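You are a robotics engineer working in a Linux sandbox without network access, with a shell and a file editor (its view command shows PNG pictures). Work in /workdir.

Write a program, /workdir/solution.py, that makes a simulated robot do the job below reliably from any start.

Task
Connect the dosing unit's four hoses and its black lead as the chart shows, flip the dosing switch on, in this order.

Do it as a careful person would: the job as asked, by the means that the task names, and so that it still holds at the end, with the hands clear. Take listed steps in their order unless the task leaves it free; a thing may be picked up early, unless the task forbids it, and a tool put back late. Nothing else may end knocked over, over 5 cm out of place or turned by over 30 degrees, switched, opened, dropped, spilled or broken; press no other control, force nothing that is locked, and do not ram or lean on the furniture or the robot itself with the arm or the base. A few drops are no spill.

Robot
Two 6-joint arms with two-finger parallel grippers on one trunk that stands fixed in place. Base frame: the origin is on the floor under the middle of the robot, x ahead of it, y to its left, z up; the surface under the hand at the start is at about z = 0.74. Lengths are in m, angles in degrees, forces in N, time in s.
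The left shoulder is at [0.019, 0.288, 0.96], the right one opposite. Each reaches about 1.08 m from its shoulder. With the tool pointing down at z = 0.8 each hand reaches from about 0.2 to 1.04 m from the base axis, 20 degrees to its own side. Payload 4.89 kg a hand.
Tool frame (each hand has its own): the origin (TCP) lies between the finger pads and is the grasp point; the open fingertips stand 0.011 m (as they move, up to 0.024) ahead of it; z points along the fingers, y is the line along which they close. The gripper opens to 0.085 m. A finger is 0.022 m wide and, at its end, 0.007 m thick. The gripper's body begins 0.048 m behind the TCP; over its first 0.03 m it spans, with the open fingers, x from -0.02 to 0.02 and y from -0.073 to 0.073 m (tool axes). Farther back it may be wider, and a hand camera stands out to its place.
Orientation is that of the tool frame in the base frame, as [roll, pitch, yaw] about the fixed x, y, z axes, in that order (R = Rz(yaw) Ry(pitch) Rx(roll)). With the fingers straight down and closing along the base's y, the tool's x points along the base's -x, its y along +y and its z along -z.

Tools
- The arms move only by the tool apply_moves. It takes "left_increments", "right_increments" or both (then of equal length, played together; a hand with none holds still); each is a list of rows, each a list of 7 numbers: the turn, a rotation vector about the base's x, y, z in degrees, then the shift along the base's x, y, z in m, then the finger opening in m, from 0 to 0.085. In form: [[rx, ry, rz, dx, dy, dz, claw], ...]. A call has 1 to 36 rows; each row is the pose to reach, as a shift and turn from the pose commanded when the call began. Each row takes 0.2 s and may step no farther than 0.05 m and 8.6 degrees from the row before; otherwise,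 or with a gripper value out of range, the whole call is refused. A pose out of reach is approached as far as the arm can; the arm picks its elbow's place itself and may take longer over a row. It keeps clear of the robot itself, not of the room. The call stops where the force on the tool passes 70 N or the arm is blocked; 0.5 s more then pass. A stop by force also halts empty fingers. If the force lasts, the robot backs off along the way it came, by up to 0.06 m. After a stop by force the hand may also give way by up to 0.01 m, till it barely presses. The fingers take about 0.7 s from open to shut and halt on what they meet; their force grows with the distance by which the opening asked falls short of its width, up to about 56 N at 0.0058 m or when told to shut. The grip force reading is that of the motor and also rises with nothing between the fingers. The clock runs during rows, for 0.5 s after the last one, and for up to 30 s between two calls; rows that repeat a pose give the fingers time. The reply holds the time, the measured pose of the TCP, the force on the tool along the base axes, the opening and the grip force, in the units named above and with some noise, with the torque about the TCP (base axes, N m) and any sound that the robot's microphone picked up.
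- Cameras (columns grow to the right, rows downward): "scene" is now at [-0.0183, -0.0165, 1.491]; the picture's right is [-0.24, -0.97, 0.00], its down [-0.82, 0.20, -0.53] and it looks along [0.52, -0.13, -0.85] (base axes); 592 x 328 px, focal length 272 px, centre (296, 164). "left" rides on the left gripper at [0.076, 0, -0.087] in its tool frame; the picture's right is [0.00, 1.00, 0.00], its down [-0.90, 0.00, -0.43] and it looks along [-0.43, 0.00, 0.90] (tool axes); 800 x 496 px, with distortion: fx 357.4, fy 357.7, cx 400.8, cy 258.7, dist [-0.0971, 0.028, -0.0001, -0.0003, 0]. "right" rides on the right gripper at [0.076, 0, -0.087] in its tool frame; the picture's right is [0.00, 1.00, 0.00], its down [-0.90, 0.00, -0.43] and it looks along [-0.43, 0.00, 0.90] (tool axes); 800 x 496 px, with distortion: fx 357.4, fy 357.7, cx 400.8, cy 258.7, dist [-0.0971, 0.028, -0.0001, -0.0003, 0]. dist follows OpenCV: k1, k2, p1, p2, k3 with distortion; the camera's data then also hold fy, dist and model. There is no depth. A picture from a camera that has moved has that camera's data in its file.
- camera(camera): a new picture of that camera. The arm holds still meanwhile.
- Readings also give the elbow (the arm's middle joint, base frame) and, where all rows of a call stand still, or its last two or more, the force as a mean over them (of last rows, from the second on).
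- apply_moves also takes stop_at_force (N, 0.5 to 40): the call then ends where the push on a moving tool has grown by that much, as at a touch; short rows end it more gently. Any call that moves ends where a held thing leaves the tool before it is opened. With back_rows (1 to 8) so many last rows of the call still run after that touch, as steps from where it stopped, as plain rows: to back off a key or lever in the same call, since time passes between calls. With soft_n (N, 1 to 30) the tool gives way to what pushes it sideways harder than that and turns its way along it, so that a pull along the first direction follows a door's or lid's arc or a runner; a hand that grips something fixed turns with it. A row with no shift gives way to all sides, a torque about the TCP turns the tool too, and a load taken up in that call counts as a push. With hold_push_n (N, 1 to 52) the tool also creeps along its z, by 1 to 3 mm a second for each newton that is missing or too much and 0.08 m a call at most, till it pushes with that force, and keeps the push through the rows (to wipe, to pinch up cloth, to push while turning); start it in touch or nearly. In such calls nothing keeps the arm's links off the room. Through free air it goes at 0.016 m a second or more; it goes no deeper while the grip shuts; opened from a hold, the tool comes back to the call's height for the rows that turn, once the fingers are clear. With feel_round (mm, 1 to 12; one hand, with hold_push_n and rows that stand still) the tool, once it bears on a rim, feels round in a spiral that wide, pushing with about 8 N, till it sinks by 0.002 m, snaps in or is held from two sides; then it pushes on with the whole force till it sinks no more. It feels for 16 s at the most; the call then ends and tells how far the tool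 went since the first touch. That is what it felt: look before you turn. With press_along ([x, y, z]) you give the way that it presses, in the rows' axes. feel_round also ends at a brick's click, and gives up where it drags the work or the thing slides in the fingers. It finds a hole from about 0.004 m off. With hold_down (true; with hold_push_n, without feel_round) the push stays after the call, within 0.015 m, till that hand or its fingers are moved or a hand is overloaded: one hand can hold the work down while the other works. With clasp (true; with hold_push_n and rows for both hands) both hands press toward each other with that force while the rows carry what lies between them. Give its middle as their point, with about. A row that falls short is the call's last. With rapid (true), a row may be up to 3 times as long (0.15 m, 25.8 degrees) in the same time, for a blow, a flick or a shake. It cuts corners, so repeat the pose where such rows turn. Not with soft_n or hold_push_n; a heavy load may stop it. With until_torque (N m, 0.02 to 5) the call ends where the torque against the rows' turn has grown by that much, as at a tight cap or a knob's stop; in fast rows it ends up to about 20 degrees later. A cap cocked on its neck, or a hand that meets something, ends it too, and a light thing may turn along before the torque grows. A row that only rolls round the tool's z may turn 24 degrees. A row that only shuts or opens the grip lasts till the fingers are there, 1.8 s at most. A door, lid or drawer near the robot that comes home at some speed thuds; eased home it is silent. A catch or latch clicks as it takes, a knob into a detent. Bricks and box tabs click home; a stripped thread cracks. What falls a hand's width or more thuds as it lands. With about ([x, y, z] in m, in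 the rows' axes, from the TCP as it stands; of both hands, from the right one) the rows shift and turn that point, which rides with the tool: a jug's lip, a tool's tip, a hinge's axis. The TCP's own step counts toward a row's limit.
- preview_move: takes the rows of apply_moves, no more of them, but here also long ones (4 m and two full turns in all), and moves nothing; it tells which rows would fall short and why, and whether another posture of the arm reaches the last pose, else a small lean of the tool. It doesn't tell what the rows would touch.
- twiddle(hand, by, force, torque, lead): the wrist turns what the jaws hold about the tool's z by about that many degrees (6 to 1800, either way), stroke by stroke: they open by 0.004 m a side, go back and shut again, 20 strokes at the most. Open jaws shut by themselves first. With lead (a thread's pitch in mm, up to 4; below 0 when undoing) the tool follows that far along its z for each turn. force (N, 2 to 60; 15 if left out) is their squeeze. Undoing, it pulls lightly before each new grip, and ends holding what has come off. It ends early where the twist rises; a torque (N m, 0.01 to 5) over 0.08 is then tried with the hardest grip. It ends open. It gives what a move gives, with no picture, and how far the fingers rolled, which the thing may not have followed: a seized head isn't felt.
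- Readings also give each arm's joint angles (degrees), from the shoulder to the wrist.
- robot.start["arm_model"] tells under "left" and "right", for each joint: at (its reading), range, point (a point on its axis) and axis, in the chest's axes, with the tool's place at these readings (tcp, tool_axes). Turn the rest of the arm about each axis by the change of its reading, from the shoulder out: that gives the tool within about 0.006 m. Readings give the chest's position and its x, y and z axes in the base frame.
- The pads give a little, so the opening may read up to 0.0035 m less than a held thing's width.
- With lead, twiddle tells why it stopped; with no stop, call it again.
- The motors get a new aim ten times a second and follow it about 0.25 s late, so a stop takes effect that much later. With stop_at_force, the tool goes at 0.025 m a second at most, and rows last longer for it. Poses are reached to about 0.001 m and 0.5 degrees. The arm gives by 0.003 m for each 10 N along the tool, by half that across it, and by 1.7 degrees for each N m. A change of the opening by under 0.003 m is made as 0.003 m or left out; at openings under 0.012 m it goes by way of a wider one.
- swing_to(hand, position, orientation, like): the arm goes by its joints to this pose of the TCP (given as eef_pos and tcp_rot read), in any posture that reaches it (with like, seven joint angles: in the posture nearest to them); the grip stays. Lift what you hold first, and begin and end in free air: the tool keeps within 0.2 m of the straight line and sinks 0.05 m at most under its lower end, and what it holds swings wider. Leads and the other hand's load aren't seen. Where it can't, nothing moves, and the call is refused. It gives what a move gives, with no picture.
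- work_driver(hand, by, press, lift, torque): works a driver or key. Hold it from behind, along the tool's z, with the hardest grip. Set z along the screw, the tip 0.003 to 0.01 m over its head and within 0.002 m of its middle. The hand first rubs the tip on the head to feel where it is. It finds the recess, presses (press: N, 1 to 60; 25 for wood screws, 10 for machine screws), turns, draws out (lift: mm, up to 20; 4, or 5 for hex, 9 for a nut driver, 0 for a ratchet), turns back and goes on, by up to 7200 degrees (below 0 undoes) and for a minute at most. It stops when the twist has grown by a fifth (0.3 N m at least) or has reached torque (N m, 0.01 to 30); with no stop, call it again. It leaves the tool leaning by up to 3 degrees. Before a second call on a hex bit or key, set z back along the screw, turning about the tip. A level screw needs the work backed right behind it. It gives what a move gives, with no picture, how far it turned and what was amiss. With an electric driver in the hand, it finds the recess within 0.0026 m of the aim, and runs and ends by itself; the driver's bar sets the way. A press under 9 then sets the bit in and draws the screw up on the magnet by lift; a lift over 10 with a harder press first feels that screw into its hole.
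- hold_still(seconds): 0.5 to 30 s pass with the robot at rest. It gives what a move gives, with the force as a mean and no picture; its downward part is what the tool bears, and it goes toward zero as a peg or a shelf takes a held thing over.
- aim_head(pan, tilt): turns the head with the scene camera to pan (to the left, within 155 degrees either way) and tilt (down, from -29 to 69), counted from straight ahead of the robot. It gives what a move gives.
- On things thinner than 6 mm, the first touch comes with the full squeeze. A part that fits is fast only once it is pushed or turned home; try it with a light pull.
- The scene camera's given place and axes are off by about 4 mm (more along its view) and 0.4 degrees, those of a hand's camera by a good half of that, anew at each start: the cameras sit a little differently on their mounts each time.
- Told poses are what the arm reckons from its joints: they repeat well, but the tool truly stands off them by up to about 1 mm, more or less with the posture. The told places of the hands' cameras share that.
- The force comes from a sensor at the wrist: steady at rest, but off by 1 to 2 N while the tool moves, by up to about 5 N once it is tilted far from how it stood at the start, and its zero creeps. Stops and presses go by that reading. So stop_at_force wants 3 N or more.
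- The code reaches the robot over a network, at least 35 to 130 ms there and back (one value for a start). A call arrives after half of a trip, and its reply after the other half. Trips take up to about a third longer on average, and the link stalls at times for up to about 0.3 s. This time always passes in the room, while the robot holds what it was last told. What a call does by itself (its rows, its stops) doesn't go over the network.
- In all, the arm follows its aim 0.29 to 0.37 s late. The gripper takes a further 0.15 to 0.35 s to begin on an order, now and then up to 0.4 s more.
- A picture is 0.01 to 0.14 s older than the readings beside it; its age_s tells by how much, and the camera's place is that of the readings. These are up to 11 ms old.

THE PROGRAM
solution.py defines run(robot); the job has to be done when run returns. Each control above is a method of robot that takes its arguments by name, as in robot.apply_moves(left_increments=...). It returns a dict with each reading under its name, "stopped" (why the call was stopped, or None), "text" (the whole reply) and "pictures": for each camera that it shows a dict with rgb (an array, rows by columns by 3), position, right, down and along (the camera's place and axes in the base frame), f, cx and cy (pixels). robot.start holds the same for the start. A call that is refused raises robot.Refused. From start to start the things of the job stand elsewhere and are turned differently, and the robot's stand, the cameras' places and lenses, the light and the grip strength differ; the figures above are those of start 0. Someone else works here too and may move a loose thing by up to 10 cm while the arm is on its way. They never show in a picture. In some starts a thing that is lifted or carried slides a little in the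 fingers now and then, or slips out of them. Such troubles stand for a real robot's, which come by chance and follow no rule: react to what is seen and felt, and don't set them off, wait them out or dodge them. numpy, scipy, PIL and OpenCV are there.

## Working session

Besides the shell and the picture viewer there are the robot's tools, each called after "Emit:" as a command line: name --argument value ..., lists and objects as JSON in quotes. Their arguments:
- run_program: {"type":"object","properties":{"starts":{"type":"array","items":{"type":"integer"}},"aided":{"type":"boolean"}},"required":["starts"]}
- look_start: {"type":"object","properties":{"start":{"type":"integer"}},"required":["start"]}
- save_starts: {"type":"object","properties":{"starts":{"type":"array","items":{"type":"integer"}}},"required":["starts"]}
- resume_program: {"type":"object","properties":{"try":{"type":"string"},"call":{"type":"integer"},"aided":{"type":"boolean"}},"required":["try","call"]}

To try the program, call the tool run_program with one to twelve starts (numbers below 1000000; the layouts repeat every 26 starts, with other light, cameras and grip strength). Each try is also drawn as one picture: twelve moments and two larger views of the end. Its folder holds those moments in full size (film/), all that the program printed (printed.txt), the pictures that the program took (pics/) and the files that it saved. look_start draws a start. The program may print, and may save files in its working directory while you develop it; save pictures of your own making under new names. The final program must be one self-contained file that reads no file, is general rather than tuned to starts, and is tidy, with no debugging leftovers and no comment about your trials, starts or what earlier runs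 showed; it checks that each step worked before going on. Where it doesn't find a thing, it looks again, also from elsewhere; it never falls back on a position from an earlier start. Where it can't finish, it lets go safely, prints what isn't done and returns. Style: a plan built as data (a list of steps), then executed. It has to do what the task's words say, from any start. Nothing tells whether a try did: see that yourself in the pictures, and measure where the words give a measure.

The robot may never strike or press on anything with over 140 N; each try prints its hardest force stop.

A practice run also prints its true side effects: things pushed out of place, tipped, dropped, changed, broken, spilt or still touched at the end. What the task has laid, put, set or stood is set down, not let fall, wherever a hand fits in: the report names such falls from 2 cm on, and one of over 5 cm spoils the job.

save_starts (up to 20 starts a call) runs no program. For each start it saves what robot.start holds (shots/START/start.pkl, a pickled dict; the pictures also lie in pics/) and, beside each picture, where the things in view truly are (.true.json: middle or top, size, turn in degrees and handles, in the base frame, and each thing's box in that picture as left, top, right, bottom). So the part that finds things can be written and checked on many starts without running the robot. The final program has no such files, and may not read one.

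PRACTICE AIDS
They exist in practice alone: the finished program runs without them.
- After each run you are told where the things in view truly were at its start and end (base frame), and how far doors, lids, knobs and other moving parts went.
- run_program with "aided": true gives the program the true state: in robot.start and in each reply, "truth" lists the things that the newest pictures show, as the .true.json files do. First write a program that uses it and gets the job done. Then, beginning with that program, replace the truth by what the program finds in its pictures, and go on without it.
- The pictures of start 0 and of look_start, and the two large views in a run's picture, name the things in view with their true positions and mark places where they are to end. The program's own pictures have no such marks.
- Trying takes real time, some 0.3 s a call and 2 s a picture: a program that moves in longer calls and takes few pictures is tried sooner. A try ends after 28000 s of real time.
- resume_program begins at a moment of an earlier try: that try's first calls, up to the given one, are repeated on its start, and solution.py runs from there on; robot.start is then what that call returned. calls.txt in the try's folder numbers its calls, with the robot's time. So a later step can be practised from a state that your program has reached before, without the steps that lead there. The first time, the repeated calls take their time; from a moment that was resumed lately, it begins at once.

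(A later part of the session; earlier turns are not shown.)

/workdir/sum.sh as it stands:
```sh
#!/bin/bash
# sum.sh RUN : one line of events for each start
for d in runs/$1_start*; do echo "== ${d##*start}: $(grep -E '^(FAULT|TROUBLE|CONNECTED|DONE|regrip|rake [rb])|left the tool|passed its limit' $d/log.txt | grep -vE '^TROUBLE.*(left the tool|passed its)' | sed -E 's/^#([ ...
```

Emit:
run_program --starts '[74,75,76,77,78,79,80,81,82,83,84,85]'

```text
start 74: the program ran to its end; ended at 936 s after 519 calls; force stops 0; side effects: none; picture: runs/034_start74/film.png
truly, at the start (base frame, m): red hose middle [0.464, 0.082, 0.744]; red coupling middle [0.473, 0.315, 0.748], turned 1.0 degrees; red coupling middle [0.453, -0.151, 0.748], turned 177.0 degrees; blue hose middle [0.34, 0.081, 0.746]; blue coupling middle [0.285, 0.308, 0.748], turned -168.0 degrees; blue coupling middle [0.417, -0.139, 0.749], turned 16.0 degrees; red hose middle [0.38, -0.005, 0.744]; red coupling middle [0.4, 0.226, 0.748], turned 8.0 degrees; red coupling middle [0.316, -0.228, 0.748], turned 157.0 degrees; blue hose middle [0.439, -0.087, 0.745]; blue coupling middle [0.47, 0.144, 0.753], turned 160.0 degrees; blue coupling middle [0.412, -0.319, 0.748], turned -8.0 degrees; black lead middle [0.274, -0.061, 0.744]; black plug middle [0.259, 0.18, 0.748], turned -177.0 degrees; black plug middle [0.288, -0.302, 0.748], turned 4.0 degrees; dosing switch middle [0.566, -0.114, 0.857], turned to 0.0 degrees (shut 0.0, open 90.0)
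truly, at the end (base frame, m): red hose middle [0.379, 0.201, 0.764]; red coupling middle [0.494, 0.295, 0.784], turned 16.0 degrees; red coupling middle [0.493, 0.095, 0.785], turned -94.0 degrees; blue hose middle [0.38, -0.161, 0.762]; blue coupling middle [0.493, -0.058, 0.784], turned 38.0 degrees; blue coupling middle [0.493, -0.26, 0.784], turned 102.0 degrees; red hose middle [0.386, -0.082, 0.762]; red coupling middle [0.493, 0.047, 0.785], turned -86.0 degrees; red coupling middle [0.493, -0.205, 0.785], turned -96.0 degrees; blue hose middle [0.38, 0.089, 0.766]; blue coupling middle [0.494, 0.194, 0.784], turned -104.0 degrees; blue coupling middle [0.493, -0.01, 0.785], turned -89.0 degrees; black lead middle [0.379, -0.215, 0.762]; black plug middle [0.5, -0.114, 0.785], turned -87.0 degrees; black plug middle [0.501, -0.315, 0.785], turned -91.0 degrees; dosing switch middle [0.565, -0.113, 0.857], turned to 90.0 degrees (shut 0.0, open 90.0)
truly, parts that move: dosing switch turns from 0 (shut) to 90 (open) degrees: 0 at the start, 0 to 90 on the way, 90 at the end
The hoses and the lead are connected and the dosing switch is on.

start 75: the program ran to its end; ended at 866 s after 468 calls; force stops 0; side effects: none; picture: runs/034_start75/film.png
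truly, at the start (base frame, m): red hose middle [0.491, 0.029, 0.745]; red coupling middle [0.508, 0.262, 0.748], turned 176.0 degrees; red coupling middle [0.466, -0.202, 0.749], turned -21.0 degrees; blue hose middle [0.412, 0.059, 0.744]; blue coupling middle [0.397, 0.292, 0.748], turned 4.0 degrees; blue coupling middle [0.425, -0.174, 0.748], turned 11.0 degrees; red hose middle [0.356, -0.011, 0.744]; red coupling middle [0.36, 0.222, 0.748], turned -1.0 degrees; red coupling middle [0.352, -0.245, 0.748], turned 178.0 degrees; blue hose middle [0.477, -0.15, 0.744]; blue coupling middle [0.446, 0.081, 0.748], turned 9.0 degrees; blue coupling middle [0.507, -0.382, 0.748], turned -174.0 degrees; black lead middle [0.31, -0.073, 0.744]; black plug middle [0.309, 0.168, 0.748], turned -180.0 degrees; black plug middle [0.311, -0.315, 0.748], turned 0.0 degrees; dosing switch middle [0.616, -0.164, 0.857], turned to 0.0 degrees (shut 0.0, open 90.0)
truly, at the end (base frame, m): red hose middle [0.429, 0.149, 0.764]; red coupling middle [0.544, 0.245, 0.785], turned -87.0 degrees; red coupling middle [0.543, 0.045, 0.785], turned -93.0 degrees; blue hose middle [0.43, -0.211, 0.762]; blue coupling middle [0.543, -0.108, 0.784], turned -83.0 degrees; blue coupling middle [0.543, -0.31, 0.785], turned 144.0 degrees; red hose middle [0.436, -0.132, 0.762]; red coupling middle [0.543, -0.003, 0.785], turned -87.0 degrees; red coupling middle [0.543, -0.255, 0.785], turned -95.0 degrees; blue hose middle [0.43, 0.044, 0.763]; blue coupling middle [0.544, 0.143, 0.784], turned -87.0 degrees; blue coupling middle [0.543, -0.06, 0.785], turned -90.0 degrees; black lead middle [0.43, -0.265, 0.763]; black plug middle [0.551, -0.164, 0.785], turned -88.0 degrees; black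 plug middle [0.552, -0.365, 0.785], turned -92.0 degrees; dosing switch middle [0.615, -0.163, 0.857], turned to 90.0 degrees (shut 0.0, open 90.0)
truly, parts that move: dosing switch turns from 0 (shut) to 90 (open) degrees: 0 at the start, 0 to 90 on the way, 90 at the end
The hoses and the lead are connected and the dosing switch is on.

start 76: the program ran to its end; ended at 3454 s after 1338 calls; force stops 0; side effects: dose probe lead a on the floor; dose probe lead b on the floor; picture: runs/034_start76/film.png
truly, at the start (base frame, m): red hose middle [0.495, 0.088, 0.747]; red coupling middle [0.494, 0.321, 0.749], turned 179.0 degrees; red coupling middle [0.525, -0.143, 0.748], turned 9.0 degrees; blue hose middle [0.488, 0.17, 0.744]; blue coupling middle [0.416, 0.392, 0.748], turned 25.0 degrees; blue coupling middle [0.543, -0.057, 0.748], turned 13.0 degrees; red hose middle [0.362, 0.115, 0.744]; red coupling middle [0.333, 0.347, 0.748], turned 8.0 degrees; red coupling middle [0.393, -0.116, 0.748], turned -173.0 degrees; blue hose middle [0.482, -0.049, 0.744]; blue coupling middle [0.463, 0.183, 0.748], turned 6.0 degrees; blue coupling middle [0.506, -0.282, 0.748], turned -173.0 degrees; black lead middle [0.325, 0.011, 0.744]; black plug middle [0.324, 0.253, 0.748], turned -180.0 degrees; black plug middle [0.325, -0.23, 0.748], turned 0.0 degrees; dosing switch middle [0.616, -0.064, 0.857], turned to 0.0 degrees (shut 0.0, open 90.0)
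truly, at the end (base frame, m): red hose middle [0.429, 0.251, 0.763]; red coupling middle [0.543, 0.145, 0.785], turned 90.0 degrees; red coupling middle [0.544, 0.346, 0.784], turned 98.0 degrees; blue hose middle [0.427, -0.107, 0.769]; blue coupling middle [0.543, -0.008, 0.785], turned -98.0 degrees; blue coupling middle [0.543, -0.21, 0.785], turned -79.0 degrees; red hose middle [0.436, -0.031, 0.762]; red coupling middle [0.543, 0.097, 0.785], turned -86.0 degrees; red coupling middle [0.543, -0.155, 0.785], turned -96.0 degrees; blue hose middle [0.43, 0.144, 0.763]; blue coupling middle [0.544, 0.244, 0.784], turned -86.0 degrees; blue coupling middle [0.543, 0.04, 0.785], turned -91.0 degrees; black plug middle [0.045, 0.917, 0.009], turned 146.0 degrees; dosing switch middle [0.616, -0.064, 0.857], turned to 0.0 degrees (shut 0.0, open 90.0); detergent pack middle [0.615, 0.346, 0.822], turned -90.0 degrees; rinse aid pack middle [0.615, 0.245, 0.822], turned -90.0 degrees
truly, parts that move: dosing switch turns from 0 (shut) to 90 (open) degrees: 0 at the start, 0 to 0 on the way, 0 at the end
Stopped, since dev cap. Not done: probe lead from the unit to the injector; see that all ends sit in their sockets; turn the dosing switch on; take the hands clear

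start 77: the program ran to its end; ended at 844 s after 476 calls; force stops 0; side effects: none; picture: runs/034_start77/film.png
truly, at the start (base frame, m): red hose middle [0.507, 0.065, 0.744]; red coupling middle [0.518, 0.298, 0.748], turned -2.0 degrees; red coupling middle [0.495, -0.169, 0.748], turned 177.0 degrees; blue hose middle [0.379, 0.055, 0.747]; blue coupling middle [0.338, 0.286, 0.749], turned 7.0 degrees; blue coupling middle [0.412, -0.176, 0.749], turned -173.0 degrees; red hose middle [0.331, 0.024, 0.744]; red coupling middle [0.316, 0.257, 0.748], turned 4.0 degrees; red coupling middle [0.346, -0.209, 0.748], turned -177.0 degrees; blue hose middle [0.414, -0.057, 0.744]; blue coupling middle [0.451, 0.173, 0.748], turned -8.0 degrees; blue coupling middle [0.377, -0.288, 0.748], turned 171.0 degrees; black lead middle [0.304, -0.066, 0.744]; black plug middle [0.302, 0.176, 0.748], turned -180.0 degrees; black plug middle [0.305, -0.307, 0.748], turned 0.0 degrees; dosing switch middle [0.616, -0.114, 0.857], turned to 0.0 degrees (shut 0.0, open 90.0)
truly, at the end (base frame, m): red hose middle [0.428, 0.2, 0.763]; red coupling middle [0.544, 0.295, 0.784], turned -81.0 degrees; red coupling middle [0.542, 0.095, 0.784], turned 127.0 degrees; blue hose middle [0.43, -0.162, 0.761]; blue coupling middle [0.543, -0.058, 0.785], turned -88.0 degrees; blue coupling middle [0.543, -0.26, 0.784], turned -96.0 degrees; red hose middle [0.436, -0.082, 0.762]; red coupling middle [0.543, 0.047, 0.785], turned -88.0 degrees; red coupling middle [0.543, -0.205, 0.785], turned -93.0 degrees; blue hose middle [0.43, 0.095, 0.763]; blue coupling middle [0.544, 0.194, 0.785], turned -87.0 degrees; blue coupling middle [0.543, -0.01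, 0.785], turned -94.0 degrees; black lead middle [0.429, -0.216, 0.763]; black plug middle [0.55, -0.114, 0.785], turned -87.0 degrees; black plug middle [0.551, -0.315, 0.785], turned -92.0 degrees; dosing switch middle [0.615, -0.113, 0.857], turned to 89.5 degrees (shut 0.0, open 90.0)
truly, parts that move: dosing switch turns from 0 (shut) to 90 (open) degrees: 0 at the start, 0 to 89.5 on the way, 89.5 at the end
The hoses and the lead are connected and the dosing switch is on.

start 78: the program ran to its end; ended at 885 s after 456 calls; force stops 0; side effects: none; picture: runs/034_start78/film.png
truly, at the start (base frame, m): red hose middle [0.405, -0.058, 0.747]; red coupling middle [0.475, 0.158, 0.749], turned 153.0 degrees; red coupling middle [0.416, -0.286, 0.748], turned 12.0 degrees; blue hose middle [0.418, -0.037, 0.744]; blue coupling middle [0.408, 0.196, 0.748], turned -1.0 degrees; blue coupling middle [0.442, -0.27, 0.748], turned 11.0 degrees; red hose middle [0.313, 0.043, 0.744]; red coupling middle [0.321, 0.276, 0.748], turned -2.0 degrees; red coupling middle [0.306, -0.191, 0.748], turned 178.0 degrees; blue hose middle [0.362, -0.17, 0.744]; blue coupling middle [0.386, 0.063, 0.748], turned -2.0 degrees; blue coupling middle [0.332, -0.402, 0.748], turned 173.0 degrees; black lead middle [0.274, -0.067, 0.744]; black plug middle [0.258, 0.174, 0.748], turned -176.0 degrees; black plug middle [0.289, -0.308, 0.748], turned 4.0 degrees; dosing switch middle [0.566, -0.164, 0.857], turned to 0.0 degrees (shut 0.0, open 90.0)
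truly, at the end (base frame, m): red hose middle [0.379, 0.14, 0.769]; red coupling middle [0.494, 0.245, 0.784], turned 94.0 degrees; red coupling middle [0.493, 0.045, 0.785], turned 90.0 degrees; blue hose middle [0.38, 0.04, 0.762]; blue coupling middle [0.494, 0.144, 0.784], turned -79.0 degrees; blue coupling middle [0.493, -0.06, 0.784], turned -99.0 degrees; red hose middle [0.387, -0.13, 0.762]; red coupling middle [0.493, -0.003, 0.785], turned -87.0 degrees; red coupling middle [0.493, -0.255, 0.785], turned -92.0 degrees; blue hose middle [0.379, -0.205, 0.762]; blue coupling middle [0.493, -0.108, 0.784], turned -86.0 degrees; blue coupling middle [0.493, -0.31, 0.785], turned -91.0 degrees; black lead middle [0.38, -0.266, 0.765]; black plug middle [0.501, -0.164, 0.785], turned 89.0 degrees; black plug middle [0.501, -0.365, 0.785], turned 92.0 degrees; dosing switch middle [0.565, -0.163, 0.857], turned to 90.0 degrees (shut 0.0, open 90.0)
truly, parts that move: dosing switch turns from 0 (shut) to 90 (open) degrees: 0 at the start, 0 to 90 on the way, 90 at the end
The hoses and the lead are connected and the dosing switch is on.

start 79: the program ran to its end; ended at 840 s after 450 calls; force stops 0; side effects: none; picture: runs/034_start79/film.png
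truly, at the start (base frame, m): red hose middle [0.426, 0.083, 0.746]; red coupling middle [0.397, 0.314, 0.748], turned -173.0 degrees; red coupling middle [0.439, -0.15, 0.749], turned -78.0 degrees; blue hose middle [0.336, 0.066, 0.744]; blue coupling middle [0.318, 0.299, 0.748], turned 6.0 degrees; blue coupling middle [0.352, -0.167, 0.748], turned 12.0 degrees; red hose middle [0.295, -0.066, 0.746]; red coupling middle [0.23, 0.156, 0.749], turned 18.0 degrees; red coupling middle [0.308, -0.297, 0.748], turned 177.0 degrees; blue hose middle [0.432, -0.026, 0.744]; blue coupling middle [0.386, 0.203, 0.748], turned 13.0 degrees; blue coupling middle [0.48, -0.255, 0.748], turned -170.0 degrees; black lead middle [0.277, -0.09, 0.744]; black plug middle [0.29, 0.151, 0.748], turned 176.0 degrees; black plug middle [0.264, -0.331, 0.748], turned -3.0 degrees; dosing switch middle [0.566, -0.114, 0.857], turned to 0.0 degrees (shut 0.0, open 90.0)
truly, at the end (base frame, m): red hose middle [0.379, 0.201, 0.764]; red coupling middle [0.494, 0.295, 0.785], turned -78.0 degrees; red coupling middle [0.493, 0.095, 0.785], turned -92.0 degrees; blue hose middle [0.38, -0.16, 0.761]; blue coupling middle [0.493, -0.058, 0.784], turned -72.0 degrees; blue coupling middle [0.493, -0.26, 0.785], turned -92.0 degrees; red hose middle [0.386, -0.08, 0.761]; red coupling middle [0.493, 0.047, 0.784], turned -26.0 degrees; red coupling middle [0.493, -0.205, 0.785], turned -92.0 degrees; blue hose middle [0.38, 0.098, 0.762]; blue coupling middle [0.494, 0.195, 0.784], turned 77.0 degrees; blue coupling middle [0.492, -0.01, 0.784], turned -93.0 degrees; black lead middle [0.379, -0.216, 0.763]; black plug middle [0.501, -0.114, 0.785], turned -85.0 degrees; black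 plug middle [0.501, -0.315, 0.785], turned -91.0 degrees; dosing switch middle [0.565, -0.113, 0.857], turned to 90.0 degrees (shut 0.0, open 90.0)
truly, parts that move: dosing switch turns from 0 (shut) to 90 (open) degrees: 0 at the start, 0 to 90 on the way, 90 at the end
The hoses and the lead are connected and the dosing switch is on.

start 80: the program ran to its end; ended at 820 s after 464 calls; force stops 0; side effects: none; picture: runs/034_start80/film.png
truly, at the start (base frame, m): red hose middle [0.454, 0.062, 0.744]; red coupling middle [0.456, 0.295, 0.748], turned 0.0 degrees; red coupling middle [0.451, -0.172, 0.748], turned 179.0 degrees; blue hose middle [0.34, 0.079, 0.744]; blue coupling middle [0.343, 0.313, 0.748], turned 0.0 degrees; blue coupling middle [0.336, -0.154, 0.748], turned 8.0 degrees; red hose middle [0.315, 0.011, 0.744]; red coupling middle [0.304, 0.245, 0.748], turned 3.0 degrees; red coupling middle [0.327, -0.222, 0.748], turned -178.0 degrees; blue hose middle [0.368, -0.084, 0.744]; blue coupling middle [0.414, 0.145, 0.748], turned -11.0 degrees; blue coupling middle [0.323, -0.313, 0.748], turned 168.0 degrees; black lead middle [0.253, 0.026, 0.744]; black plug middle [0.249, 0.267, 0.748], turned -179.0 degrees; black plug middle [0.256, -0.216, 0.748], turned 1.0 degrees; dosing switch middle [0.566, -0.114, 0.857], turned to 0.0 degrees (shut 0.0, open 90.0)
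truly, at the end (base frame, m): red hose middle [0.379, 0.191, 0.768]; red coupling middle [0.494, 0.295, 0.784], turned 97.0 degrees; red coupling middle [0.493, 0.095, 0.785], turned 87.0 degrees; blue hose middle [0.38, -0.161, 0.761]; blue coupling middle [0.493, -0.058, 0.784], turned -76.0 degrees; blue coupling middle [0.493, -0.26, 0.784], turned -107.0 degrees; red hose middle [0.386, -0.08, 0.761]; red coupling middle [0.493, 0.047, 0.785], turned -84.0 degrees; red coupling middle [0.493, -0.205, 0.785], turned -93.0 degrees; blue hose middle [0.38, 0.096, 0.762]; blue coupling middle [0.494, 0.194, 0.784], turned -86.0 degrees; blue coupling middle [0.493, -0.01, 0.785], turned -93.0 degrees; black lead middle [0.38, -0.217, 0.764]; black plug middle [0.501, -0.114, 0.785], turned -92.0 degrees; black plug middle [0.501, -0.315, 0.785], turned 92.0 degrees; dosing switch middle [0.565, -0.113, 0.857], turned to 89.1 degrees (shut 0.0, open 90.0)
truly, parts that move: dosing switch turns from 0 (shut) to 90 (open) degrees: 0 at the start, 0 to 89.1 on the way, 89.1 at the end
The hoses and the lead are connected and the dosing switch is on.

start 81: the program ran to its end; ended at 835 s after 464 calls; force stops 0; side effects: none; picture: runs/034_start81/film.png
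truly, at the start (base frame, m): red hose middle [0.46, 0.009, 0.744]; red coupling middle [0.462, 0.243, 0.748], turned 0.0 degrees; red coupling middle [0.458, -0.225, 0.748], turned 179.0 degrees; blue hose middle [0.433, 0.076, 0.744]; blue coupling middle [0.42, 0.31, 0.748], turned 3.0 degrees; blue coupling middle [0.442, -0.157, 0.748], turned 92.0 degrees; red hose middle [0.373, -0.006, 0.744]; red coupling middle [0.395, 0.226, 0.748], turned -6.0 degrees; red coupling middle [0.353, -0.239, 0.748], turned 174.0 degrees; blue hose middle [0.41, -0.127, 0.746]; blue coupling middle [0.489, 0.089, 0.749], turned 161.0 degrees; blue coupling middle [0.386, -0.357, 0.748], turned -1.0 degrees; black lead middle [0.266, 0.051, 0.744]; black plug middle [0.276, 0.292, 0.748], turned 177.0 degrees; black plug middle [0.255, -0.191, 0.748], turned -2.0 degrees; dosing switch middle [0.566, -0.114, 0.857], turned to 0.0 degrees (shut 0.0, open 90.0)
truly, at the end (base frame, m): red hose middle [0.379, 0.191, 0.769]; red coupling middle [0.494, 0.296, 0.784], turned 93.0 degrees; red coupling middle [0.493, 0.095, 0.785], turned 89.0 degrees; blue hose middle [0.381, 0.09, 0.763]; blue coupling middle [0.494, 0.195, 0.785], turned -88.0 degrees; blue coupling middle [0.493, -0.01, 0.785], turned 103.0 degrees; red hose middle [0.386, -0.082, 0.762]; red coupling middle [0.493, 0.047, 0.785], turned -85.0 degrees; red coupling middle [0.493, -0.205, 0.785], turned -93.0 degrees; blue hose middle [0.379, -0.162, 0.767]; blue coupling middle [0.493, -0.058, 0.785], turned 93.0 degrees; blue coupling middle [0.493, -0.26, 0.784], turned 86.0 degrees; black lead middle [0.379, -0.215, 0.766]; black plug middle [0.501, -0.114, 0.785], turned -90.0 degrees; black plug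 middle [0.502, -0.315, 0.785], turned -88.0 degrees; dosing switch middle [0.565, -0.113, 0.857], turned to 90.0 degrees (shut 0.0, open 90.0)
truly, parts that move: dosing switch turns from 0 (shut) to 90 (open) degrees: 0 at the start, 0 to 90 on the way, 90 at the end
The hoses and the lead are connected and the dosing switch is on.

start 82: the program ran to its end; ended at 1031 s after 519 calls; force stops 0; side effects: none; picture: runs/034_start82/film.png
truly, at the start (base frame, m): red hose middle [0.451, 0.139, 0.744]; red coupling middle [0.458, 0.371, 0.748], turned -7.0 degrees; red coupling middle [0.46, -0.094, 0.748], turned -180.0 degrees; blue hose middle [0.438, 0.039, 0.746]; blue coupling middle [0.491, 0.261, 0.749], turned -48.0 degrees; blue coupling middle [0.474, -0.183, 0.748], turned -154.0 degrees; red hose middle [0.288, 0.066, 0.746]; red coupling middle [0.321, 0.298, 0.749], turned 174.0 degrees; red coupling middle [0.255, -0.165, 0.749], turned -12.0 degrees; blue hose middle [0.416, -0.121, 0.744]; blue coupling middle [0.412, 0.113, 0.748], turned 2.0 degrees; blue coupling middle [0.424, -0.355, 0.748], turned -178.0 degrees; black lead middle [0.285, -0.052, 0.744]; black plug middle [0.238, 0.184, 0.748], turned -173.0 degrees; black plug middle [0.331, -0.29, 0.748], turned 6.0 degrees; dosing switch middle [0.566, -0.114, 0.857], turned to 0.0 degrees (shut 0.0, open 90.0)
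truly, at the end (base frame, m): red hose middle [0.379, 0.19, 0.769]; red coupling middle [0.494, 0.295, 0.784], turned 93.0 degrees; red coupling middle [0.493, 0.095, 0.785], turned 89.0 degrees; blue hose middle [0.378, -0.157, 0.767]; blue coupling middle [0.493, -0.058, 0.785], turned -95.0 degrees; blue coupling middle [0.493, -0.26, 0.784], turned -70.0 degrees; red hose middle [0.387, -0.079, 0.765]; red coupling middle [0.493, 0.047, 0.785], turned 91.0 degrees; red coupling middle [0.493, -0.205, 0.785], turned 89.0 degrees; blue hose middle [0.379, 0.096, 0.764]; blue coupling middle [0.494, 0.194, 0.785], turned -88.0 degrees; blue coupling middle [0.493, -0.01, 0.785], turned -92.0 degrees; black lead middle [0.377, -0.213, 0.768]; black plug middle [0.501, -0.114, 0.785], turned -91.0 degrees; black plug middle [0.501, -0.315, 0.785], turned -89.0 degrees; dosing switch middle [0.565, -0.113, 0.857], turned to 89.5 degrees (shut 0.0, open 90.0)
truly, parts that move: dosing switch turns from 0 (shut) to 90 (open) degrees: 0 at the start, 0 to 89.5 on the way, 89.5 at the end
The hoses and the lead are connected and the dosing switch is on.

start 83: the program ran to its end; ended at 838 s after 469 calls; force stops 0; side effects: none; picture: runs/034_start83/film.png
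truly, at the start (base frame, m): red hose middle [0.519, 0.093, 0.744]; red coupling middle [0.521, 0.327, 0.748], turned 0.0 degrees; red coupling middle [0.517, -0.14, 0.748], turned 179.0 degrees; blue hose middle [0.414, 0.126, 0.744]; blue coupling middle [0.412, 0.359, 0.748], turned 1.0 degrees; blue coupling middle [0.415, -0.108, 0.748], turned 10.0 degrees; red hose middle [0.362, -0.034, 0.744]; red coupling middle [0.362, 0.2, 0.748], turned 1.0 degrees; red coupling middle [0.363, -0.267, 0.748], turned 180.0 degrees; blue hose middle [0.476, 0.0, 0.744]; blue coupling middle [0.443, 0.231, 0.748], turned 8.0 degrees; blue coupling middle [0.51, -0.231, 0.748], turned -172.0 degrees; black lead middle [0.318, -0.03, 0.744]; black plug middle [0.315, 0.212, 0.748], turned -179.0 degrees; black plug middle [0.321, -0.271, 0.748], turned 1.0 degrees; dosing switch middle [0.616, -0.064, 0.857], turned to 0.0 degrees (shut 0.0, open 90.0)
truly, at the end (base frame, m): red hose middle [0.429, 0.24, 0.769]; red coupling middle [0.543, 0.345, 0.784], turned 95.0 degrees; red coupling middle [0.543, 0.145, 0.785], turned 90.0 degrees; blue hose middle [0.43, -0.112, 0.762]; blue coupling middle [0.543, -0.008, 0.785], turned -87.0 degrees; blue coupling middle [0.543, -0.21, 0.785], turned -168.0 degrees; red hose middle [0.436, -0.032, 0.761]; red coupling middle [0.543, 0.097, 0.785], turned -87.0 degrees; red coupling middle [0.543, -0.155, 0.784], turned -98.0 degrees; blue hose middle [0.43, 0.145, 0.763]; blue coupling middle [0.544, 0.244, 0.785], turned -88.0 degrees; blue coupling middle [0.543, 0.04, 0.785], turned -113.0 degrees; black lead middle [0.429, -0.166, 0.764]; black plug middle [0.551, -0.064, 0.785], turned -90.0 degrees; black plug middle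 [0.551, -0.265, 0.785], turned -92.0 degrees; dosing switch middle [0.615, -0.063, 0.857], turned to 90.0 degrees (shut 0.0, open 90.0)
truly, parts that move: dosing switch turns from 0 (shut) to 90 (open) degrees: 0 at the start, 0 to 90 on the way, 90 at the end
The hoses and the lead are connected and the dosing switch is on.

start 84: the program ran to its end; ended at 723 s after 421 calls; force stops 0; side effects: none; picture: runs/034_start84/film.png
truly, at the start (base frame, m): red hose middle [0.453, 0.128, 0.744]; red coupling middle [0.427, 0.36, 0.748], turned 7.0 degrees; red coupling middle [0.479, -0.104, 0.748], turned -174.0 degrees; blue hose middle [0.332, 0.047, 0.744]; blue coupling middle [0.31, 0.279, 0.748], turned 17.0 degrees; blue coupling middle [0.342, -0.185, 0.748], turned 9.0 degrees; red hose middle [0.305, -0.091, 0.744]; red coupling middle [0.272, 0.14, 0.748], turned -171.0 degrees; red coupling middle [0.319, -0.324, 0.748], turned 11.0 degrees; blue hose middle [0.387, 0.019, 0.744]; blue coupling middle [0.396, 0.252, 0.748], turned -2.0 degrees; blue coupling middle [0.379, -0.215, 0.748], turned 178.0 degrees; black lead middle [0.261, -0.039, 0.744]; black plug middle [0.26, 0.202, 0.748], turned 5.0 degrees; black plug middle [0.261, -0.281, 0.748], turned 2.0 degrees; dosing switch middle [0.566, -0.114, 0.857], turned to 0.0 degrees (shut 0.0, open 90.0)
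truly, at the end (base frame, m): red hose middle [0.379, 0.201, 0.764]; red coupling middle [0.494, 0.296, 0.784], turned 80.0 degrees; red coupling middle [0.493, 0.095, 0.785], turned -109.0 degrees; blue hose middle [0.38, -0.157, 0.761]; blue coupling middle [0.493, -0.058, 0.784], turned 74.0 degrees; blue coupling middle [0.493, -0.26, 0.785], turned -91.0 degrees; red hose middle [0.386, -0.082, 0.761]; red coupling middle [0.493, 0.047, 0.784], turned -81.0 degrees; red coupling middle [0.493, -0.205, 0.785], turned -90.0 degrees; blue hose middle [0.38, 0.097, 0.762]; blue coupling middle [0.494, 0.194, 0.784], turned -83.0 degrees; blue coupling middle [0.493, -0.009, 0.785], turned -92.0 degrees; black lead middle [0.379, -0.216, 0.763]; black plug middle [0.501, -0.114, 0.785], turned -88.0 degrees; black plug middle [0.502, -0.315, 0.785], turned -90.0 degrees; dosing switch middle [0.565, -0.113, 0.857], turned to 90.0 degrees (shut 0.0, open 90.0)
truly, parts that move: dosing switch turns from 0 (shut) to 90 (open) degrees: 0 at the start, 0 to 90 on the way, 90 at the end
The hoses and the lead are connected and the dosing switch is on.

start 85: the program ran to its end; ended at 960 s after 494 calls; force stops 0; side effects: none; picture: runs/034_start85/film.png
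truly, at the start (base frame, m): red hose middle [0.434, 0.031, 0.744]; red coupling middle [0.409, 0.263, 0.748], turned 14.0 degrees; red coupling middle [0.457, -0.202, 0.748], turned -174.0 degrees; blue hose middle [0.329, 0.05, 0.744]; blue coupling middle [0.314, 0.283, 0.748], turned 4.0 degrees; blue coupling middle [0.343, -0.183, 0.748], turned 11.0 degrees; red hose middle [0.283, 0.025, 0.744]; red coupling middle [0.272, 0.258, 0.748], turned 4.0 degrees; red coupling middle [0.287, -0.209, 0.748], turned 177.0 degrees; blue hose middle [0.377, -0.054, 0.744]; blue coupling middle [0.359, 0.179, 0.748], turned 18.0 degrees; blue coupling middle [0.368, -0.287, 0.748], turned 174.0 degrees; black lead middle [0.309, -0.102, 0.744]; black plug middle [0.305, 0.139, 0.748], turned 177.0 degrees; black plug middle [0.321, -0.344, 0.748], turned 2.0 degrees; dosing switch middle [0.566, -0.114, 0.857], turned to 0.0 degrees (shut 0.0, open 90.0)
truly, at the end (base frame, m): red hose middle [0.378, 0.199, 0.764]; red coupling middle [0.494, 0.295, 0.785], turned -87.0 degrees; red coupling middle [0.493, 0.095, 0.785], turned -92.0 degrees; blue hose middle [0.379, -0.162, 0.763]; blue coupling middle [0.492, -0.058, 0.785], turned -85.0 degrees; blue coupling middle [0.492, -0.26, 0.785], turned 98.0 degrees; red hose middle [0.386, -0.082, 0.761]; red coupling middle [0.493, 0.047, 0.785], turned -87.0 degrees; red coupling middle [0.493, -0.205, 0.784], turned -94.0 degrees; blue hose middle [0.38, 0.095, 0.762]; blue coupling middle [0.494, 0.194, 0.784], turned -79.0 degrees; blue coupling middle [0.493, -0.01, 0.784], turned -101.0 degrees; black lead middle [0.378, -0.215, 0.762]; black plug middle [0.5, -0.114, 0.785], turned -89.0 degrees; black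 plug middle [0.5, -0.315, 0.785], turned -91.0 degrees; dosing switch middle [0.565, -0.113, 0.857], turned to 90.0 degrees (shut 0.0, open 90.0)
truly, parts that move: dosing switch turns from 0 (shut) to 90 (open) degrees: 0 at the start, 0 to 90 on the way, 90 at the end
The hoses and the lead are connected and the dosing switch is on.
```

```bash
cd /workdir && ./sum.sh 034 400; grep -nE "^(map|pinch|CONNECTED|TROUBLE|rake)" runs/034_start76/log.txt | cut -c1-330 | head -40
```

```text
== 74: rake;regrip 0.005;2 OK;SLIP#304;T(end for rinse aid pack O);3 OK;DONE 519 935.7 1327 92;
== 75: rake;5 OK;DONE 468 866.0 1184 82;
== 76: rake;T(something is in the way );OK;2 T(blue hose is no longer w);T(something is in the way );3 OK;3 T(no black hose is to be s);T(left fingers have not go);4 T(no black hose is to be s);T(left fingers have not go);T(no black hose is to be s);T(left fingers have not go);2 T(no black hose is to be s);
== 77: rake;OK;SLIP#187;T(left hand did not get wh);4 OK;DONE 476 843.6 1162 92;
== 78: OK;T(an end has turned in the);4 OK;DONE 456 885.4 1216 86;
== 79: 5 OK;DONE 450 839.7 1155 81;
== 80: rake;5 OK;DONE 464 819.5 1147 85;
== 81: rake;5 OK;DONE 464 835.1 1162 86;
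== 82: 7 T(something is in the way );rake;5 OK;DONE 519 1030.6 1404 131;
== 83: rake;5 OK;DONE 469 838.1 1114 85;
== 84: 5 OK;DONE 421 722.6 1020 71;
== 85: SLIP#35;T(left hand did not get wh);OK;SLIP#191;T(left hand did not get wh);T(an end has turned in the);4 OK;DONE 494 960.5 1295 98;
18:map 1 [('red', [([0.523, -0.14], -81), ([0.493, 0.317], 88)]), ('red', [([0.392, -0.112], -83), ([0.333, 0.343], 97)]), ('blue', [([0.503, -0.278], -83), ([0.463, 0.18], 95)]), ('blue', [([0.541, -0.054], -80), ([0.417, 0.387], 110)]), ('black', [([0.325, -0.215], -92), ([0.325, 0.24], 91)])]
26:pinch red behind 0.000 tilt 12 cost 0.00 [0.3332 0.3432 0.7485]
42:map 2 [('red', [([0.389, 0.674], -90), ([0.39, 1.137], 90)]), ('red', [([0.523, -0.14], -80), ([0.493, 0.317], 88)]), ('blue', [([0.503, -0.278], -83), ([0.463, 0.179], 95)]), ('blue', [([0.539, -0.053], -80), ([0.414, 0.39], 112)]), ('black', [([0.325, -0.217], -90), ([0.325, 0.239], 91)])]
49:pinch black behind 0.000 tilt 0 cost 0.00 [0.325  0.2389 0.7485]
64:map 3 [('red', [([0.389, 0.674], -90), ([0.389, 1.138], 90)]), ('red', [([0.523, -0.14], -81), ([0.493, 0.317], 88)]), ('blue', [([0.503, -0.278], -83), ([0.463, 0.18], 95)]), ('blue', [([0.54, -0.054], -82), ([0.416, 0.387], 110)]), ('black', [([0.329, 0.68], -91), ([0.33, 1.14], 91)])]
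70:pinch blue behind 0.000 tilt 0 cost 0.06 [0.4626 0.1797 0.7485]
86:map 4 [('red', [([0.389, 0.674], -90), ([0.39, 1.137], 90)]), ('red', [([0.523, -0.14], -80), ([0.493, 0.317], 89)]), ('blue', [([0.448, 0.675], -90), ([0.45, 1.138], 90)]), ('blue', [([0.538, -0.048], -79), ([0.416, 0.396], 112)]), ('black', [([0.329, 0.68], -91), ([0.33, 1.14], 91)])]
89:rake red [0.5177 0.2816 0.74  ] 0.84
92:raked down [0.     0.     0.0007]
100:map 5 [('red', [([0.389, 0.674], -90), ([0.39, 1.137], 90)]), ('red', [([0.522, -0.121], -72), ([0.385, 0.319], 104)]), ('blue', [([0.448, 0.675], -90), ([0.45, 1.138], 90)]), ('blue', [([0.532, -0.026], -60), ([0.368, 0.399], 95)]), ('black', [([0.329, 0.68], -91), ([0.331, 1.14], 91)])]
105:pinch red behind 0.000 tilt 0 cost 0.72 [0.3853 0.3194 0.7485]
110:TROUBLE something is in the way of the left fingers
117:map 6 [('red', [([0.522, -0.12], -72), ([0.386, 0.319], 104)]), ('red', [([0.389, 0.674], -90), ([0.39, 1.137], 90)]), ('blue', [([0.448, 0.676], -90), ([0.45, 1.138], 90)]), ('blue', [([0.533, -0.027], -60), ([0.368, 0.397], 97)]), ('black', [([0.329, 0.68], -90), ([0.331, 1.14], 91)])]
122:pinch red behind 0.282 tilt 0 cost 0.77 [0.458  0.0481 0.743 ]
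137:map 7 [('red', [([0.389, 0.678], -89), ([0.389, 1.141], 90)]), ('red', [([0.337, 0.836], -156)]), ('blue', [([0.448, 0.675], -90), ([0.45, 1.138], 90)]), ('blue', [([0.529, -0.023], -62), ([0.362, 0.404], 106)]), ('black', [([0.327, 0.687], -94), ([0.33, 1.139], 91)])]
144:map 8 [('red', [([0.389, 0.678], -89), ([0.39, 1.142], 90)]), ('red', [([0.603, 0.63], -92), ([0.338, 0.834], -155)]), ('blue', [([0.448, 0.676], -89), ([0.45, 1.139], 90)]), ('blue', [([0.529, -0.023], -62), ([0.361, 0.405], 105)]), ('black', [([0.327, 0.687], -94), ([0.33, 1.139], 91)])]
148:pinch blue behind 0.000 tilt 0 cost 0.00 [0.3609 0.4054 0.7485]
163:map 9 [('red', [([0.39, 0.678], -89), ([0.389, 1.141], 90)]), ('red', [([0.338, 0.833], -155)]), ('blue', [([0.448, 0.675], -90), ([0.45, 1.137], 90)]), ('blue', [([0.552, 0.634], -92), ([0.566, 1.096], 90)]), ('black', [([0.329, 0.681], -86), ([0.331, 1.14], 91)])]
170:map 10 [('red', [([0.39, 0.678], -89), ([0.389, 1.141], 90)]), ('red', [([0.602, 0.63], -92), ([0.338, 0.833], -155)]), ('blue', [([0.553, 0.634], -91), ([0.567, 1.096], 90)]), ('blue', [([0.449, 0.676], -89), ([0.45, 1.137], 90)]), ('black', [([0.329, 0.681], -86), ([0.331, 1.14], 91)])]
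173:pinch red behind 0.000 tilt 0 cost 0.00 [0.3903 0.6782 0.7485]
188:map 11 [('red', [([0.338, 0.046], -97), ([0.424, 0.499], 77)]), ('red', [([0.365, 0.594], -137)]), ('blue', [([0.559, 0.633], -88), ([0.574, 1.095], 87)]), ('blue', [([0.459, 0.666], -84), ([0.449, 1.128], 90)]), ('black', [([0.323, 0.674], -87), ([0.33, 1.134], 89)])]
195:map 12 [('red', [([0.338, 0.049], -96), ([0.424, 0.499], 77)]), ('red', [([0.366, 0.594], -137)]), ('blue', [([0.56, 0.633], -88), ([0.575, 1.095], 88)]), ('blue', [([0.459, 0.666], -84), ([0.45, 1.128], 90)]), ('black', [([0.323, 0.674], -87), ([0.33, 1.134], 89)])]
202:map 13 [('red', [([0.338, 0.049], -96), ([0.424, 0.499], 77)]), ('red', [([0.366, 0.594], -137)]), ('blue', [([0.56, 0.633], -88), ([0.575, 1.095], 88)]), ('blue', [([0.459, 0.666], -84), ([0.45, 1.128], 90)]), ('black', [([0.323, 0.673], -87), ([0.33, 1.133], 88)])]
261:CONNECTED injector WASH
268:map 14 [('red', [([0.365, 0.594], -137)]), ('blue', [([0.56, 0.633], -88), ([0.575, 1.095], 87)]), ('blue', [([0.459, 0.666], -84), ([0.45, 1.128], 90)]), ('black', [([0.324, 0.674], -86), ([0.331, 1.133], 89)])]
275:map 15 [('red', [([0.365, 0.594], -137)]), ('blue', [([0.56, 0.633], -88), ([0.575, 1.095], 88)]), ('blue', [([0.459, 0.666], -84), ([0.45, 1.128], 90)]), ('black', [([0.324, 0.674], -86), ([0.331, 1.133], 89)])]
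282:map 16 [('red', [([0.365, 0.594], -137)]), ('blue', [([0.56, 0.633], -88), ([0.575, 1.095], 88)]), ('blue', [([0.459, 0.666], -84), ([0.45, 1.128], 90)]), ('black', [([0.323, 0.673], -87), ([0.331, 1.133], 89)])]
285:pinch blue behind 0.000 tilt 0 cost 0.00 [0.5599 0.6328 0.7485]
300:map 17 [('red', [([0.327, 0.542], 162)]), ('blue', [([0.335, 0.087], -103), ([0.482, 0.526], 71)]), ('blue', [([0.453, 0.491], -92), ([0.454, 0.954], 93)]), ('black', [([0.324, 0.673], -87), ([0.33, 1.134], 88)])]
307:map 18 [('red', [([0.327, 0.542], 162)]), ('blue', [([0.337, 0.087], -102), ([0.482, 0.526], 71)]), ('blue', [([0.453, 0.491], -92), ([0.455, 0.954], 93)]), ('black', [([0.324, 0.673], -87), ([0.33, 1.134], 88)])]
314:map 19 [('red', [([0.327, 0.542], 162)]), ('blue', [([0.337, 0.087], -102), ([0.482, 0.526], 71)]), ('blue', [([0.453, 0.491], -92), ([0.455, 0.951], 92)]), ('black', [([0.324, 0.673], -87), ([0.33, 1.134], 88)])]
320:pinch blue behind 0.000 tilt 0 cost 0.00 [0.4551 0.951  0.7485]
335:map 20 [('red', [([0.322, 0.619], -136)]), ('blue', [([0.385, 0.268], -97), ([0.441, 0.725], 83)]), ('blue', [([0.419, 0.687], -101), ([0.509, 1.138], 87)]), ('black', [([0.324, 0.688], -83), ([0.331, 1.137], 88)])]
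342:map 21 [('red', [([0.322, 0.619], -136)]), ('blue', [([0.385, 0.269], -97), ([0.441, 0.725], 83)]), ('blue', [([0.418, 0.687], -102), ([0.51, 1.139], 88)]), ('black', [([0.324, 0.688], -83), ([0.331, 1.137], 88)])]
349:map 22 [('red', [([0.321, 0.62], -136)]), ('blue', [([0.385, 0.269], -97), ([0.441, 0.725], 83)]), ('blue', [([0.419, 0.687], -100), ([0.51, 1.139], 88)]), ('black', [([0.326, 0.682], -78), ([0.33, 1.138], 88)])]
356:TROUBLE an end of a blue hose is no longer where it lay _elbow: [0.2531, -0.0957, 1.157] | left joints allow a turn about the tool's z of: [210.0, -140.0] | right joints allow a turn about the tool's z of: [10.0, -330.0] | chest position: [0.0001, 0.0001, 0.9599] | chest axes: [[1.0, 0.0, 0.0], [0.0, 1.0, 0.0001], [0.0, -0.0
363:map 23 [('red', [([0.322, 0.619], -136)]), ('blue', [([0.385, 0.268], -97), ([0.441, 0.725], 83)]), ('blue', [([0.419, 0.688], -101), ([0.509, 1.138], 87)]), ('black', [([0.325, 0.688], -80), ([0.331, 1.137], 88)])]
370:map 24 [('red', [([0.322, 0.619], -136)]), ('blue', [([0.385, 0.269], -97), ([0.441, 0.725], 83)]), ('blue', [([0.419, 0.688], -102), ([0.509, 1.139], 88)]), ('black', [([0.325, 0.688], -80), ([0.331, 1.137], 88)])]
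377:map 25 [('red', [([0.322, 0.619], -136)]), ('blue', [([0.385, 0.269], -97), ([0.442, 0.725], 83)]), ('blue', [([0.419, 0.687], -101), ([0.509, 1.139], 88)]), ('black', [([0.327, 0.682], -77), ([0.331, 1.137], 88)])]
384:TROUBLE an end of a blue hose is no longer where it lay ight_elbow: [0.2529, -0.096, 1.156] | left joints allow a turn about the tool's z of: [210.0, -140.0] | right joints allow a turn about the tool's z of: [10.0, -330.0] | chest position: [0.0001, 0.0, 0.9599] | chest axes: [[1.0, 0.0, 0.0], [0.0, 1.0, 0.0001], [0.0, -0.0
```

```bash
cd /workdir && grep -nE "^(map|pinch|CONNECTED|TROUBLE|rake)" runs/034_start76/log.txt | sed -E 's/ \| .*//; s/\), \(/)(/g; s/, /,/g' | cut -c1-230 | sed -n 41,75p; python3 - <<'EOF'
import cv2,numpy as np
ims=[]
for k in (5,7,11,17,20,26):
    im=cv2.imread('/workdir/runs/034_start76/map%02d.png'%k)[::-1,::-1]
    im=np.ascontiguousarray(im); cv2.putText(im,str(k),(5,20),0,0.7,(0,255,255),2); ims.append(im)
a=np.vstack(ims); print(a.shape); cv2.imwrite('/workdir/v/a.png',cv2.resize(a,None,fx=0.8,fy=0.8,interpolation=cv2.INTER_AREA))
EOF
```

```text
391:map 26 [('red',[([0.322,0.619],-136)])('blue',[([0.385,0.268],-97)([0.441,0.725],83)])('blue',[([0.419,0.688],-101)([0.509,1.138],87)])('black',[([0.325,0.687],-76)([0.331,1.138],88)])]
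398:map 27 [('red',[([0.322,0.619],-136)])('blue',[([0.385,0.269],-97)([0.441,0.725],83)])('blue',[([0.419,0.688],-101)([0.509,1.139],88)])('black',[([0.325,0.687],-76)([0.331,1.138],88)])]
405:map 28 [('red',[([0.322,0.618],-136)])('blue',[([0.385,0.269],-97)([0.442,0.725],83)])('blue',[([0.419,0.687],-101)([0.509,1.139],88)])('black',[([0.325,0.687],-77)([0.331,1.138],88)])]
409:pinch blue behind 0.089 tilt 0 cost 0.23 [0.4297 0.637  0.743 ]
424:map 29 [('red',[([0.32,0.62],-139)])('blue',[([0.512,0.644],-97)([0.584,1.101],82)])('blue',[([0.419,0.686],-101)([0.51,1.139],86)])('black',[([0.328,0.69],-71)([0.331,1.138],88)])]
431:map 30 [('red',[([0.32,0.62],-139)])('blue',[([0.513,0.645],-97)([0.585,1.101],83)])('blue',[([0.419,0.686],-101)([0.51,1.138],87)])('black',[([0.328,0.69],-71)([0.331,1.138],88)])]
438:map 31 [('red',[([0.32,0.62],-139)])('blue',[([0.513,0.645],-97)([0.585,1.101],83)])('blue',[([0.419,0.686],-101)([0.51,1.138],86)])('black',[([0.326,0.685],-79)([0.33,1.137],88)])]
441:pinch blue behind 0.000 tilt 0 cost 0.00 [0.5127 0.6445 0.7485]
456:map 32 [('red',[([0.317,0.639],142)])('blue',[([0.336,0.094],-105)([0.489,0.528],66)])('blue',[([0.409,0.549],-104)([0.492,1.004],82)])('black',[([0.325,0.682],-81)([0.331,1.139],88)])]
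463:map 33 [('red',[([0.317,0.639],142)])('blue',[([0.339,0.091],-104)([0.49,0.528],66)])('blue',[([0.409,0.548],-103)([0.493,1.004],82)])('black',[([0.325,0.682],-81)([0.331,1.139],88)])]
470:map 34 [('red',[([0.317,0.639],142)])('blue',[([0.339,0.091],-104)([0.49,0.528],66)])('blue',[([0.409,0.548],-103)([0.493,1.004],82)])('black',[([0.325,0.682],-81)([0.331,1.139],88)])]
475:pinch blue behind 0.000 tilt 0 cost 0.10 [0.4896 0.5276 0.7485]
490:map 35 [('red',[([0.321,0.626],-147)])('blue',[([0.478,0.678],-95)([0.508,1.139],90)])('blue',[([0.406,0.55],-104)([0.49,1.004],83)])('black',[([0.331,1.14],88)])]
497:map 36 [('red',[([0.321,0.626],-147)])('blue',[([0.479,0.678],-95)([0.509,1.138],90)])('blue',[([0.407,0.55],-104)([0.491,1.004],83)])('black',[([0.331,1.14],88)])]
504:map 37 [('red',[([0.321,0.627],-147)])('blue',[([0.479,0.678],-95)([0.509,1.138],90)])('blue',[([0.407,0.55],-104)([0.491,1.004],83)])('black',[([0.322,0.712],-68)([0.33,1.14],88)])]
507:pinch blue behind 0.000 tilt 0 cost 0.07 [0.4786 0.6784 0.7485]
522:map 38 [('red',[([0.317,0.606],135)])('blue',[([0.34,0.069],-98)([0.461,0.516],71)])('blue',[([0.401,0.5],-102)([0.485,0.954],81)])('black',[([0.328,0.685],-75)([0.33,1.139],88)])]
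529:map 39 [('red',[([0.317,0.606],135)])('blue',[([0.34,0.069],-98)([0.461,0.516],71)])('blue',[([0.401,0.5],-103)([0.485,0.954],81)])('black',[([0.328,0.685],-75)([0.33,1.139],88)])]
536:map 40 [('red',[([0.317,0.606],135)])('blue',[([0.34,0.069],-98)([0.461,0.516],71)])('blue',[([0.401,0.5],-103)([0.486,0.952],81)])('black',[([0.328,0.685],-75)([0.33,1.14],88)])]
542:pinch blue behind 0.000 tilt 0 cost 0.12 [0.4609 0.516  0.7485]
557:map 41 [('red',[([0.319,0.624],-146)])('blue',[([0.464,0.677],-85)([0.45,1.136],91)])('blue',[([0.402,0.499],-101)([0.485,0.954],81)])('black',[([0.325,0.692],-81)([0.331,1.14],88)])]
564:map 42 [('red',[([0.319,0.624],-146)])('blue',[([0.464,0.676],-84)([0.45,1.136],91)])('blue',[([0.402,0.499],-101)([0.485,0.954],81)])('black',[([0.325,0.692],-81)([0.331,1.14],88)])]
571:map 43 [('red',[([0.318,0.625],-146)])('blue',[([0.464,0.676],-84)([0.45,1.136],91)])('blue',[([0.402,0.499],-101)([0.485,0.954],81)])('black',[([0.328,0.685],-77)([0.331,1.14],88)])]
575:pinch blue behind 0.000 tilt 0 cost 0.00 [0.4852 0.9539 0.7485]
590:map 44 [('red',[([0.319,0.624],-145)])('blue',[([0.429,0.664],-114)([0.569,1.099],87)])('blue',[([0.462,0.672],-87)([0.449,1.135],90)])('black',[([0.328,0.685],-77)([0.331,1.139],88)])]
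597:map 45 [('red',[([0.319,0.624],-145)])('blue',[([0.429,0.664],-114)([0.569,1.099],87)])('blue',[([0.462,0.672],-87)([0.449,1.135],90)])('black',[([0.328,0.685],-77)([0.331,1.139],88)])]
604:map 46 [('red',[([0.319,0.624],-145)])('blue',[([0.462,0.673],-87)([0.449,1.135],90)])('blue',[([0.429,0.664],-114)([0.569,1.099],87)])('black',[([0.328,0.685],-77)([0.33,1.14],87)])]
607:pinch blue behind 0.000 tilt 0 cost 0.14 [0.462  0.6728 0.7485]
612:TROUBLE something is in the way of the left fingers
619:map 47 [('red',[([0.319,0.624],-146)])('blue',[([0.429,0.664],-116)([0.569,1.1],86)])('blue',[([0.463,0.679],-88)([0.448,1.136],90)])('black',[([0.33,0.691],-70)([0.331,1.14],88)])]
626:map 48 [('red',[([0.319,0.624],-146)])('blue',[([0.46,0.673],-88)([0.449,1.136],90)])('blue',[([0.429,0.665],-116)([0.569,1.1],86)])('black',[([0.33,0.691],-70)([0.331,1.14],88)])]
633:map 49 [('red',[([0.318,0.624],-145)])('blue',[([0.462,0.673],-88)([0.449,1.136],90)])('blue',[([0.429,0.665],-116)([0.569,1.1],86)])('black',[([0.327,0.689],-77)([0.331,1.14],88)])]
636:pinch blue behind 0.102 tilt 0 cost 0.25 [0.4493 0.7741 0.743 ]
651:map 50 [('blue',[([0.331,0.088],-97)([0.409,0.545],78)])('blue',[([0.529,0.95],75)])('black',[([0.33,1.14],88)])]
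658:map 51 [('blue',[([0.331,0.088],-99)([0.409,0.545],78)])('blue',[([0.53,0.95],76)])('black',[([0.33,1.14],88)])]
(2082, 1156, 3)
```

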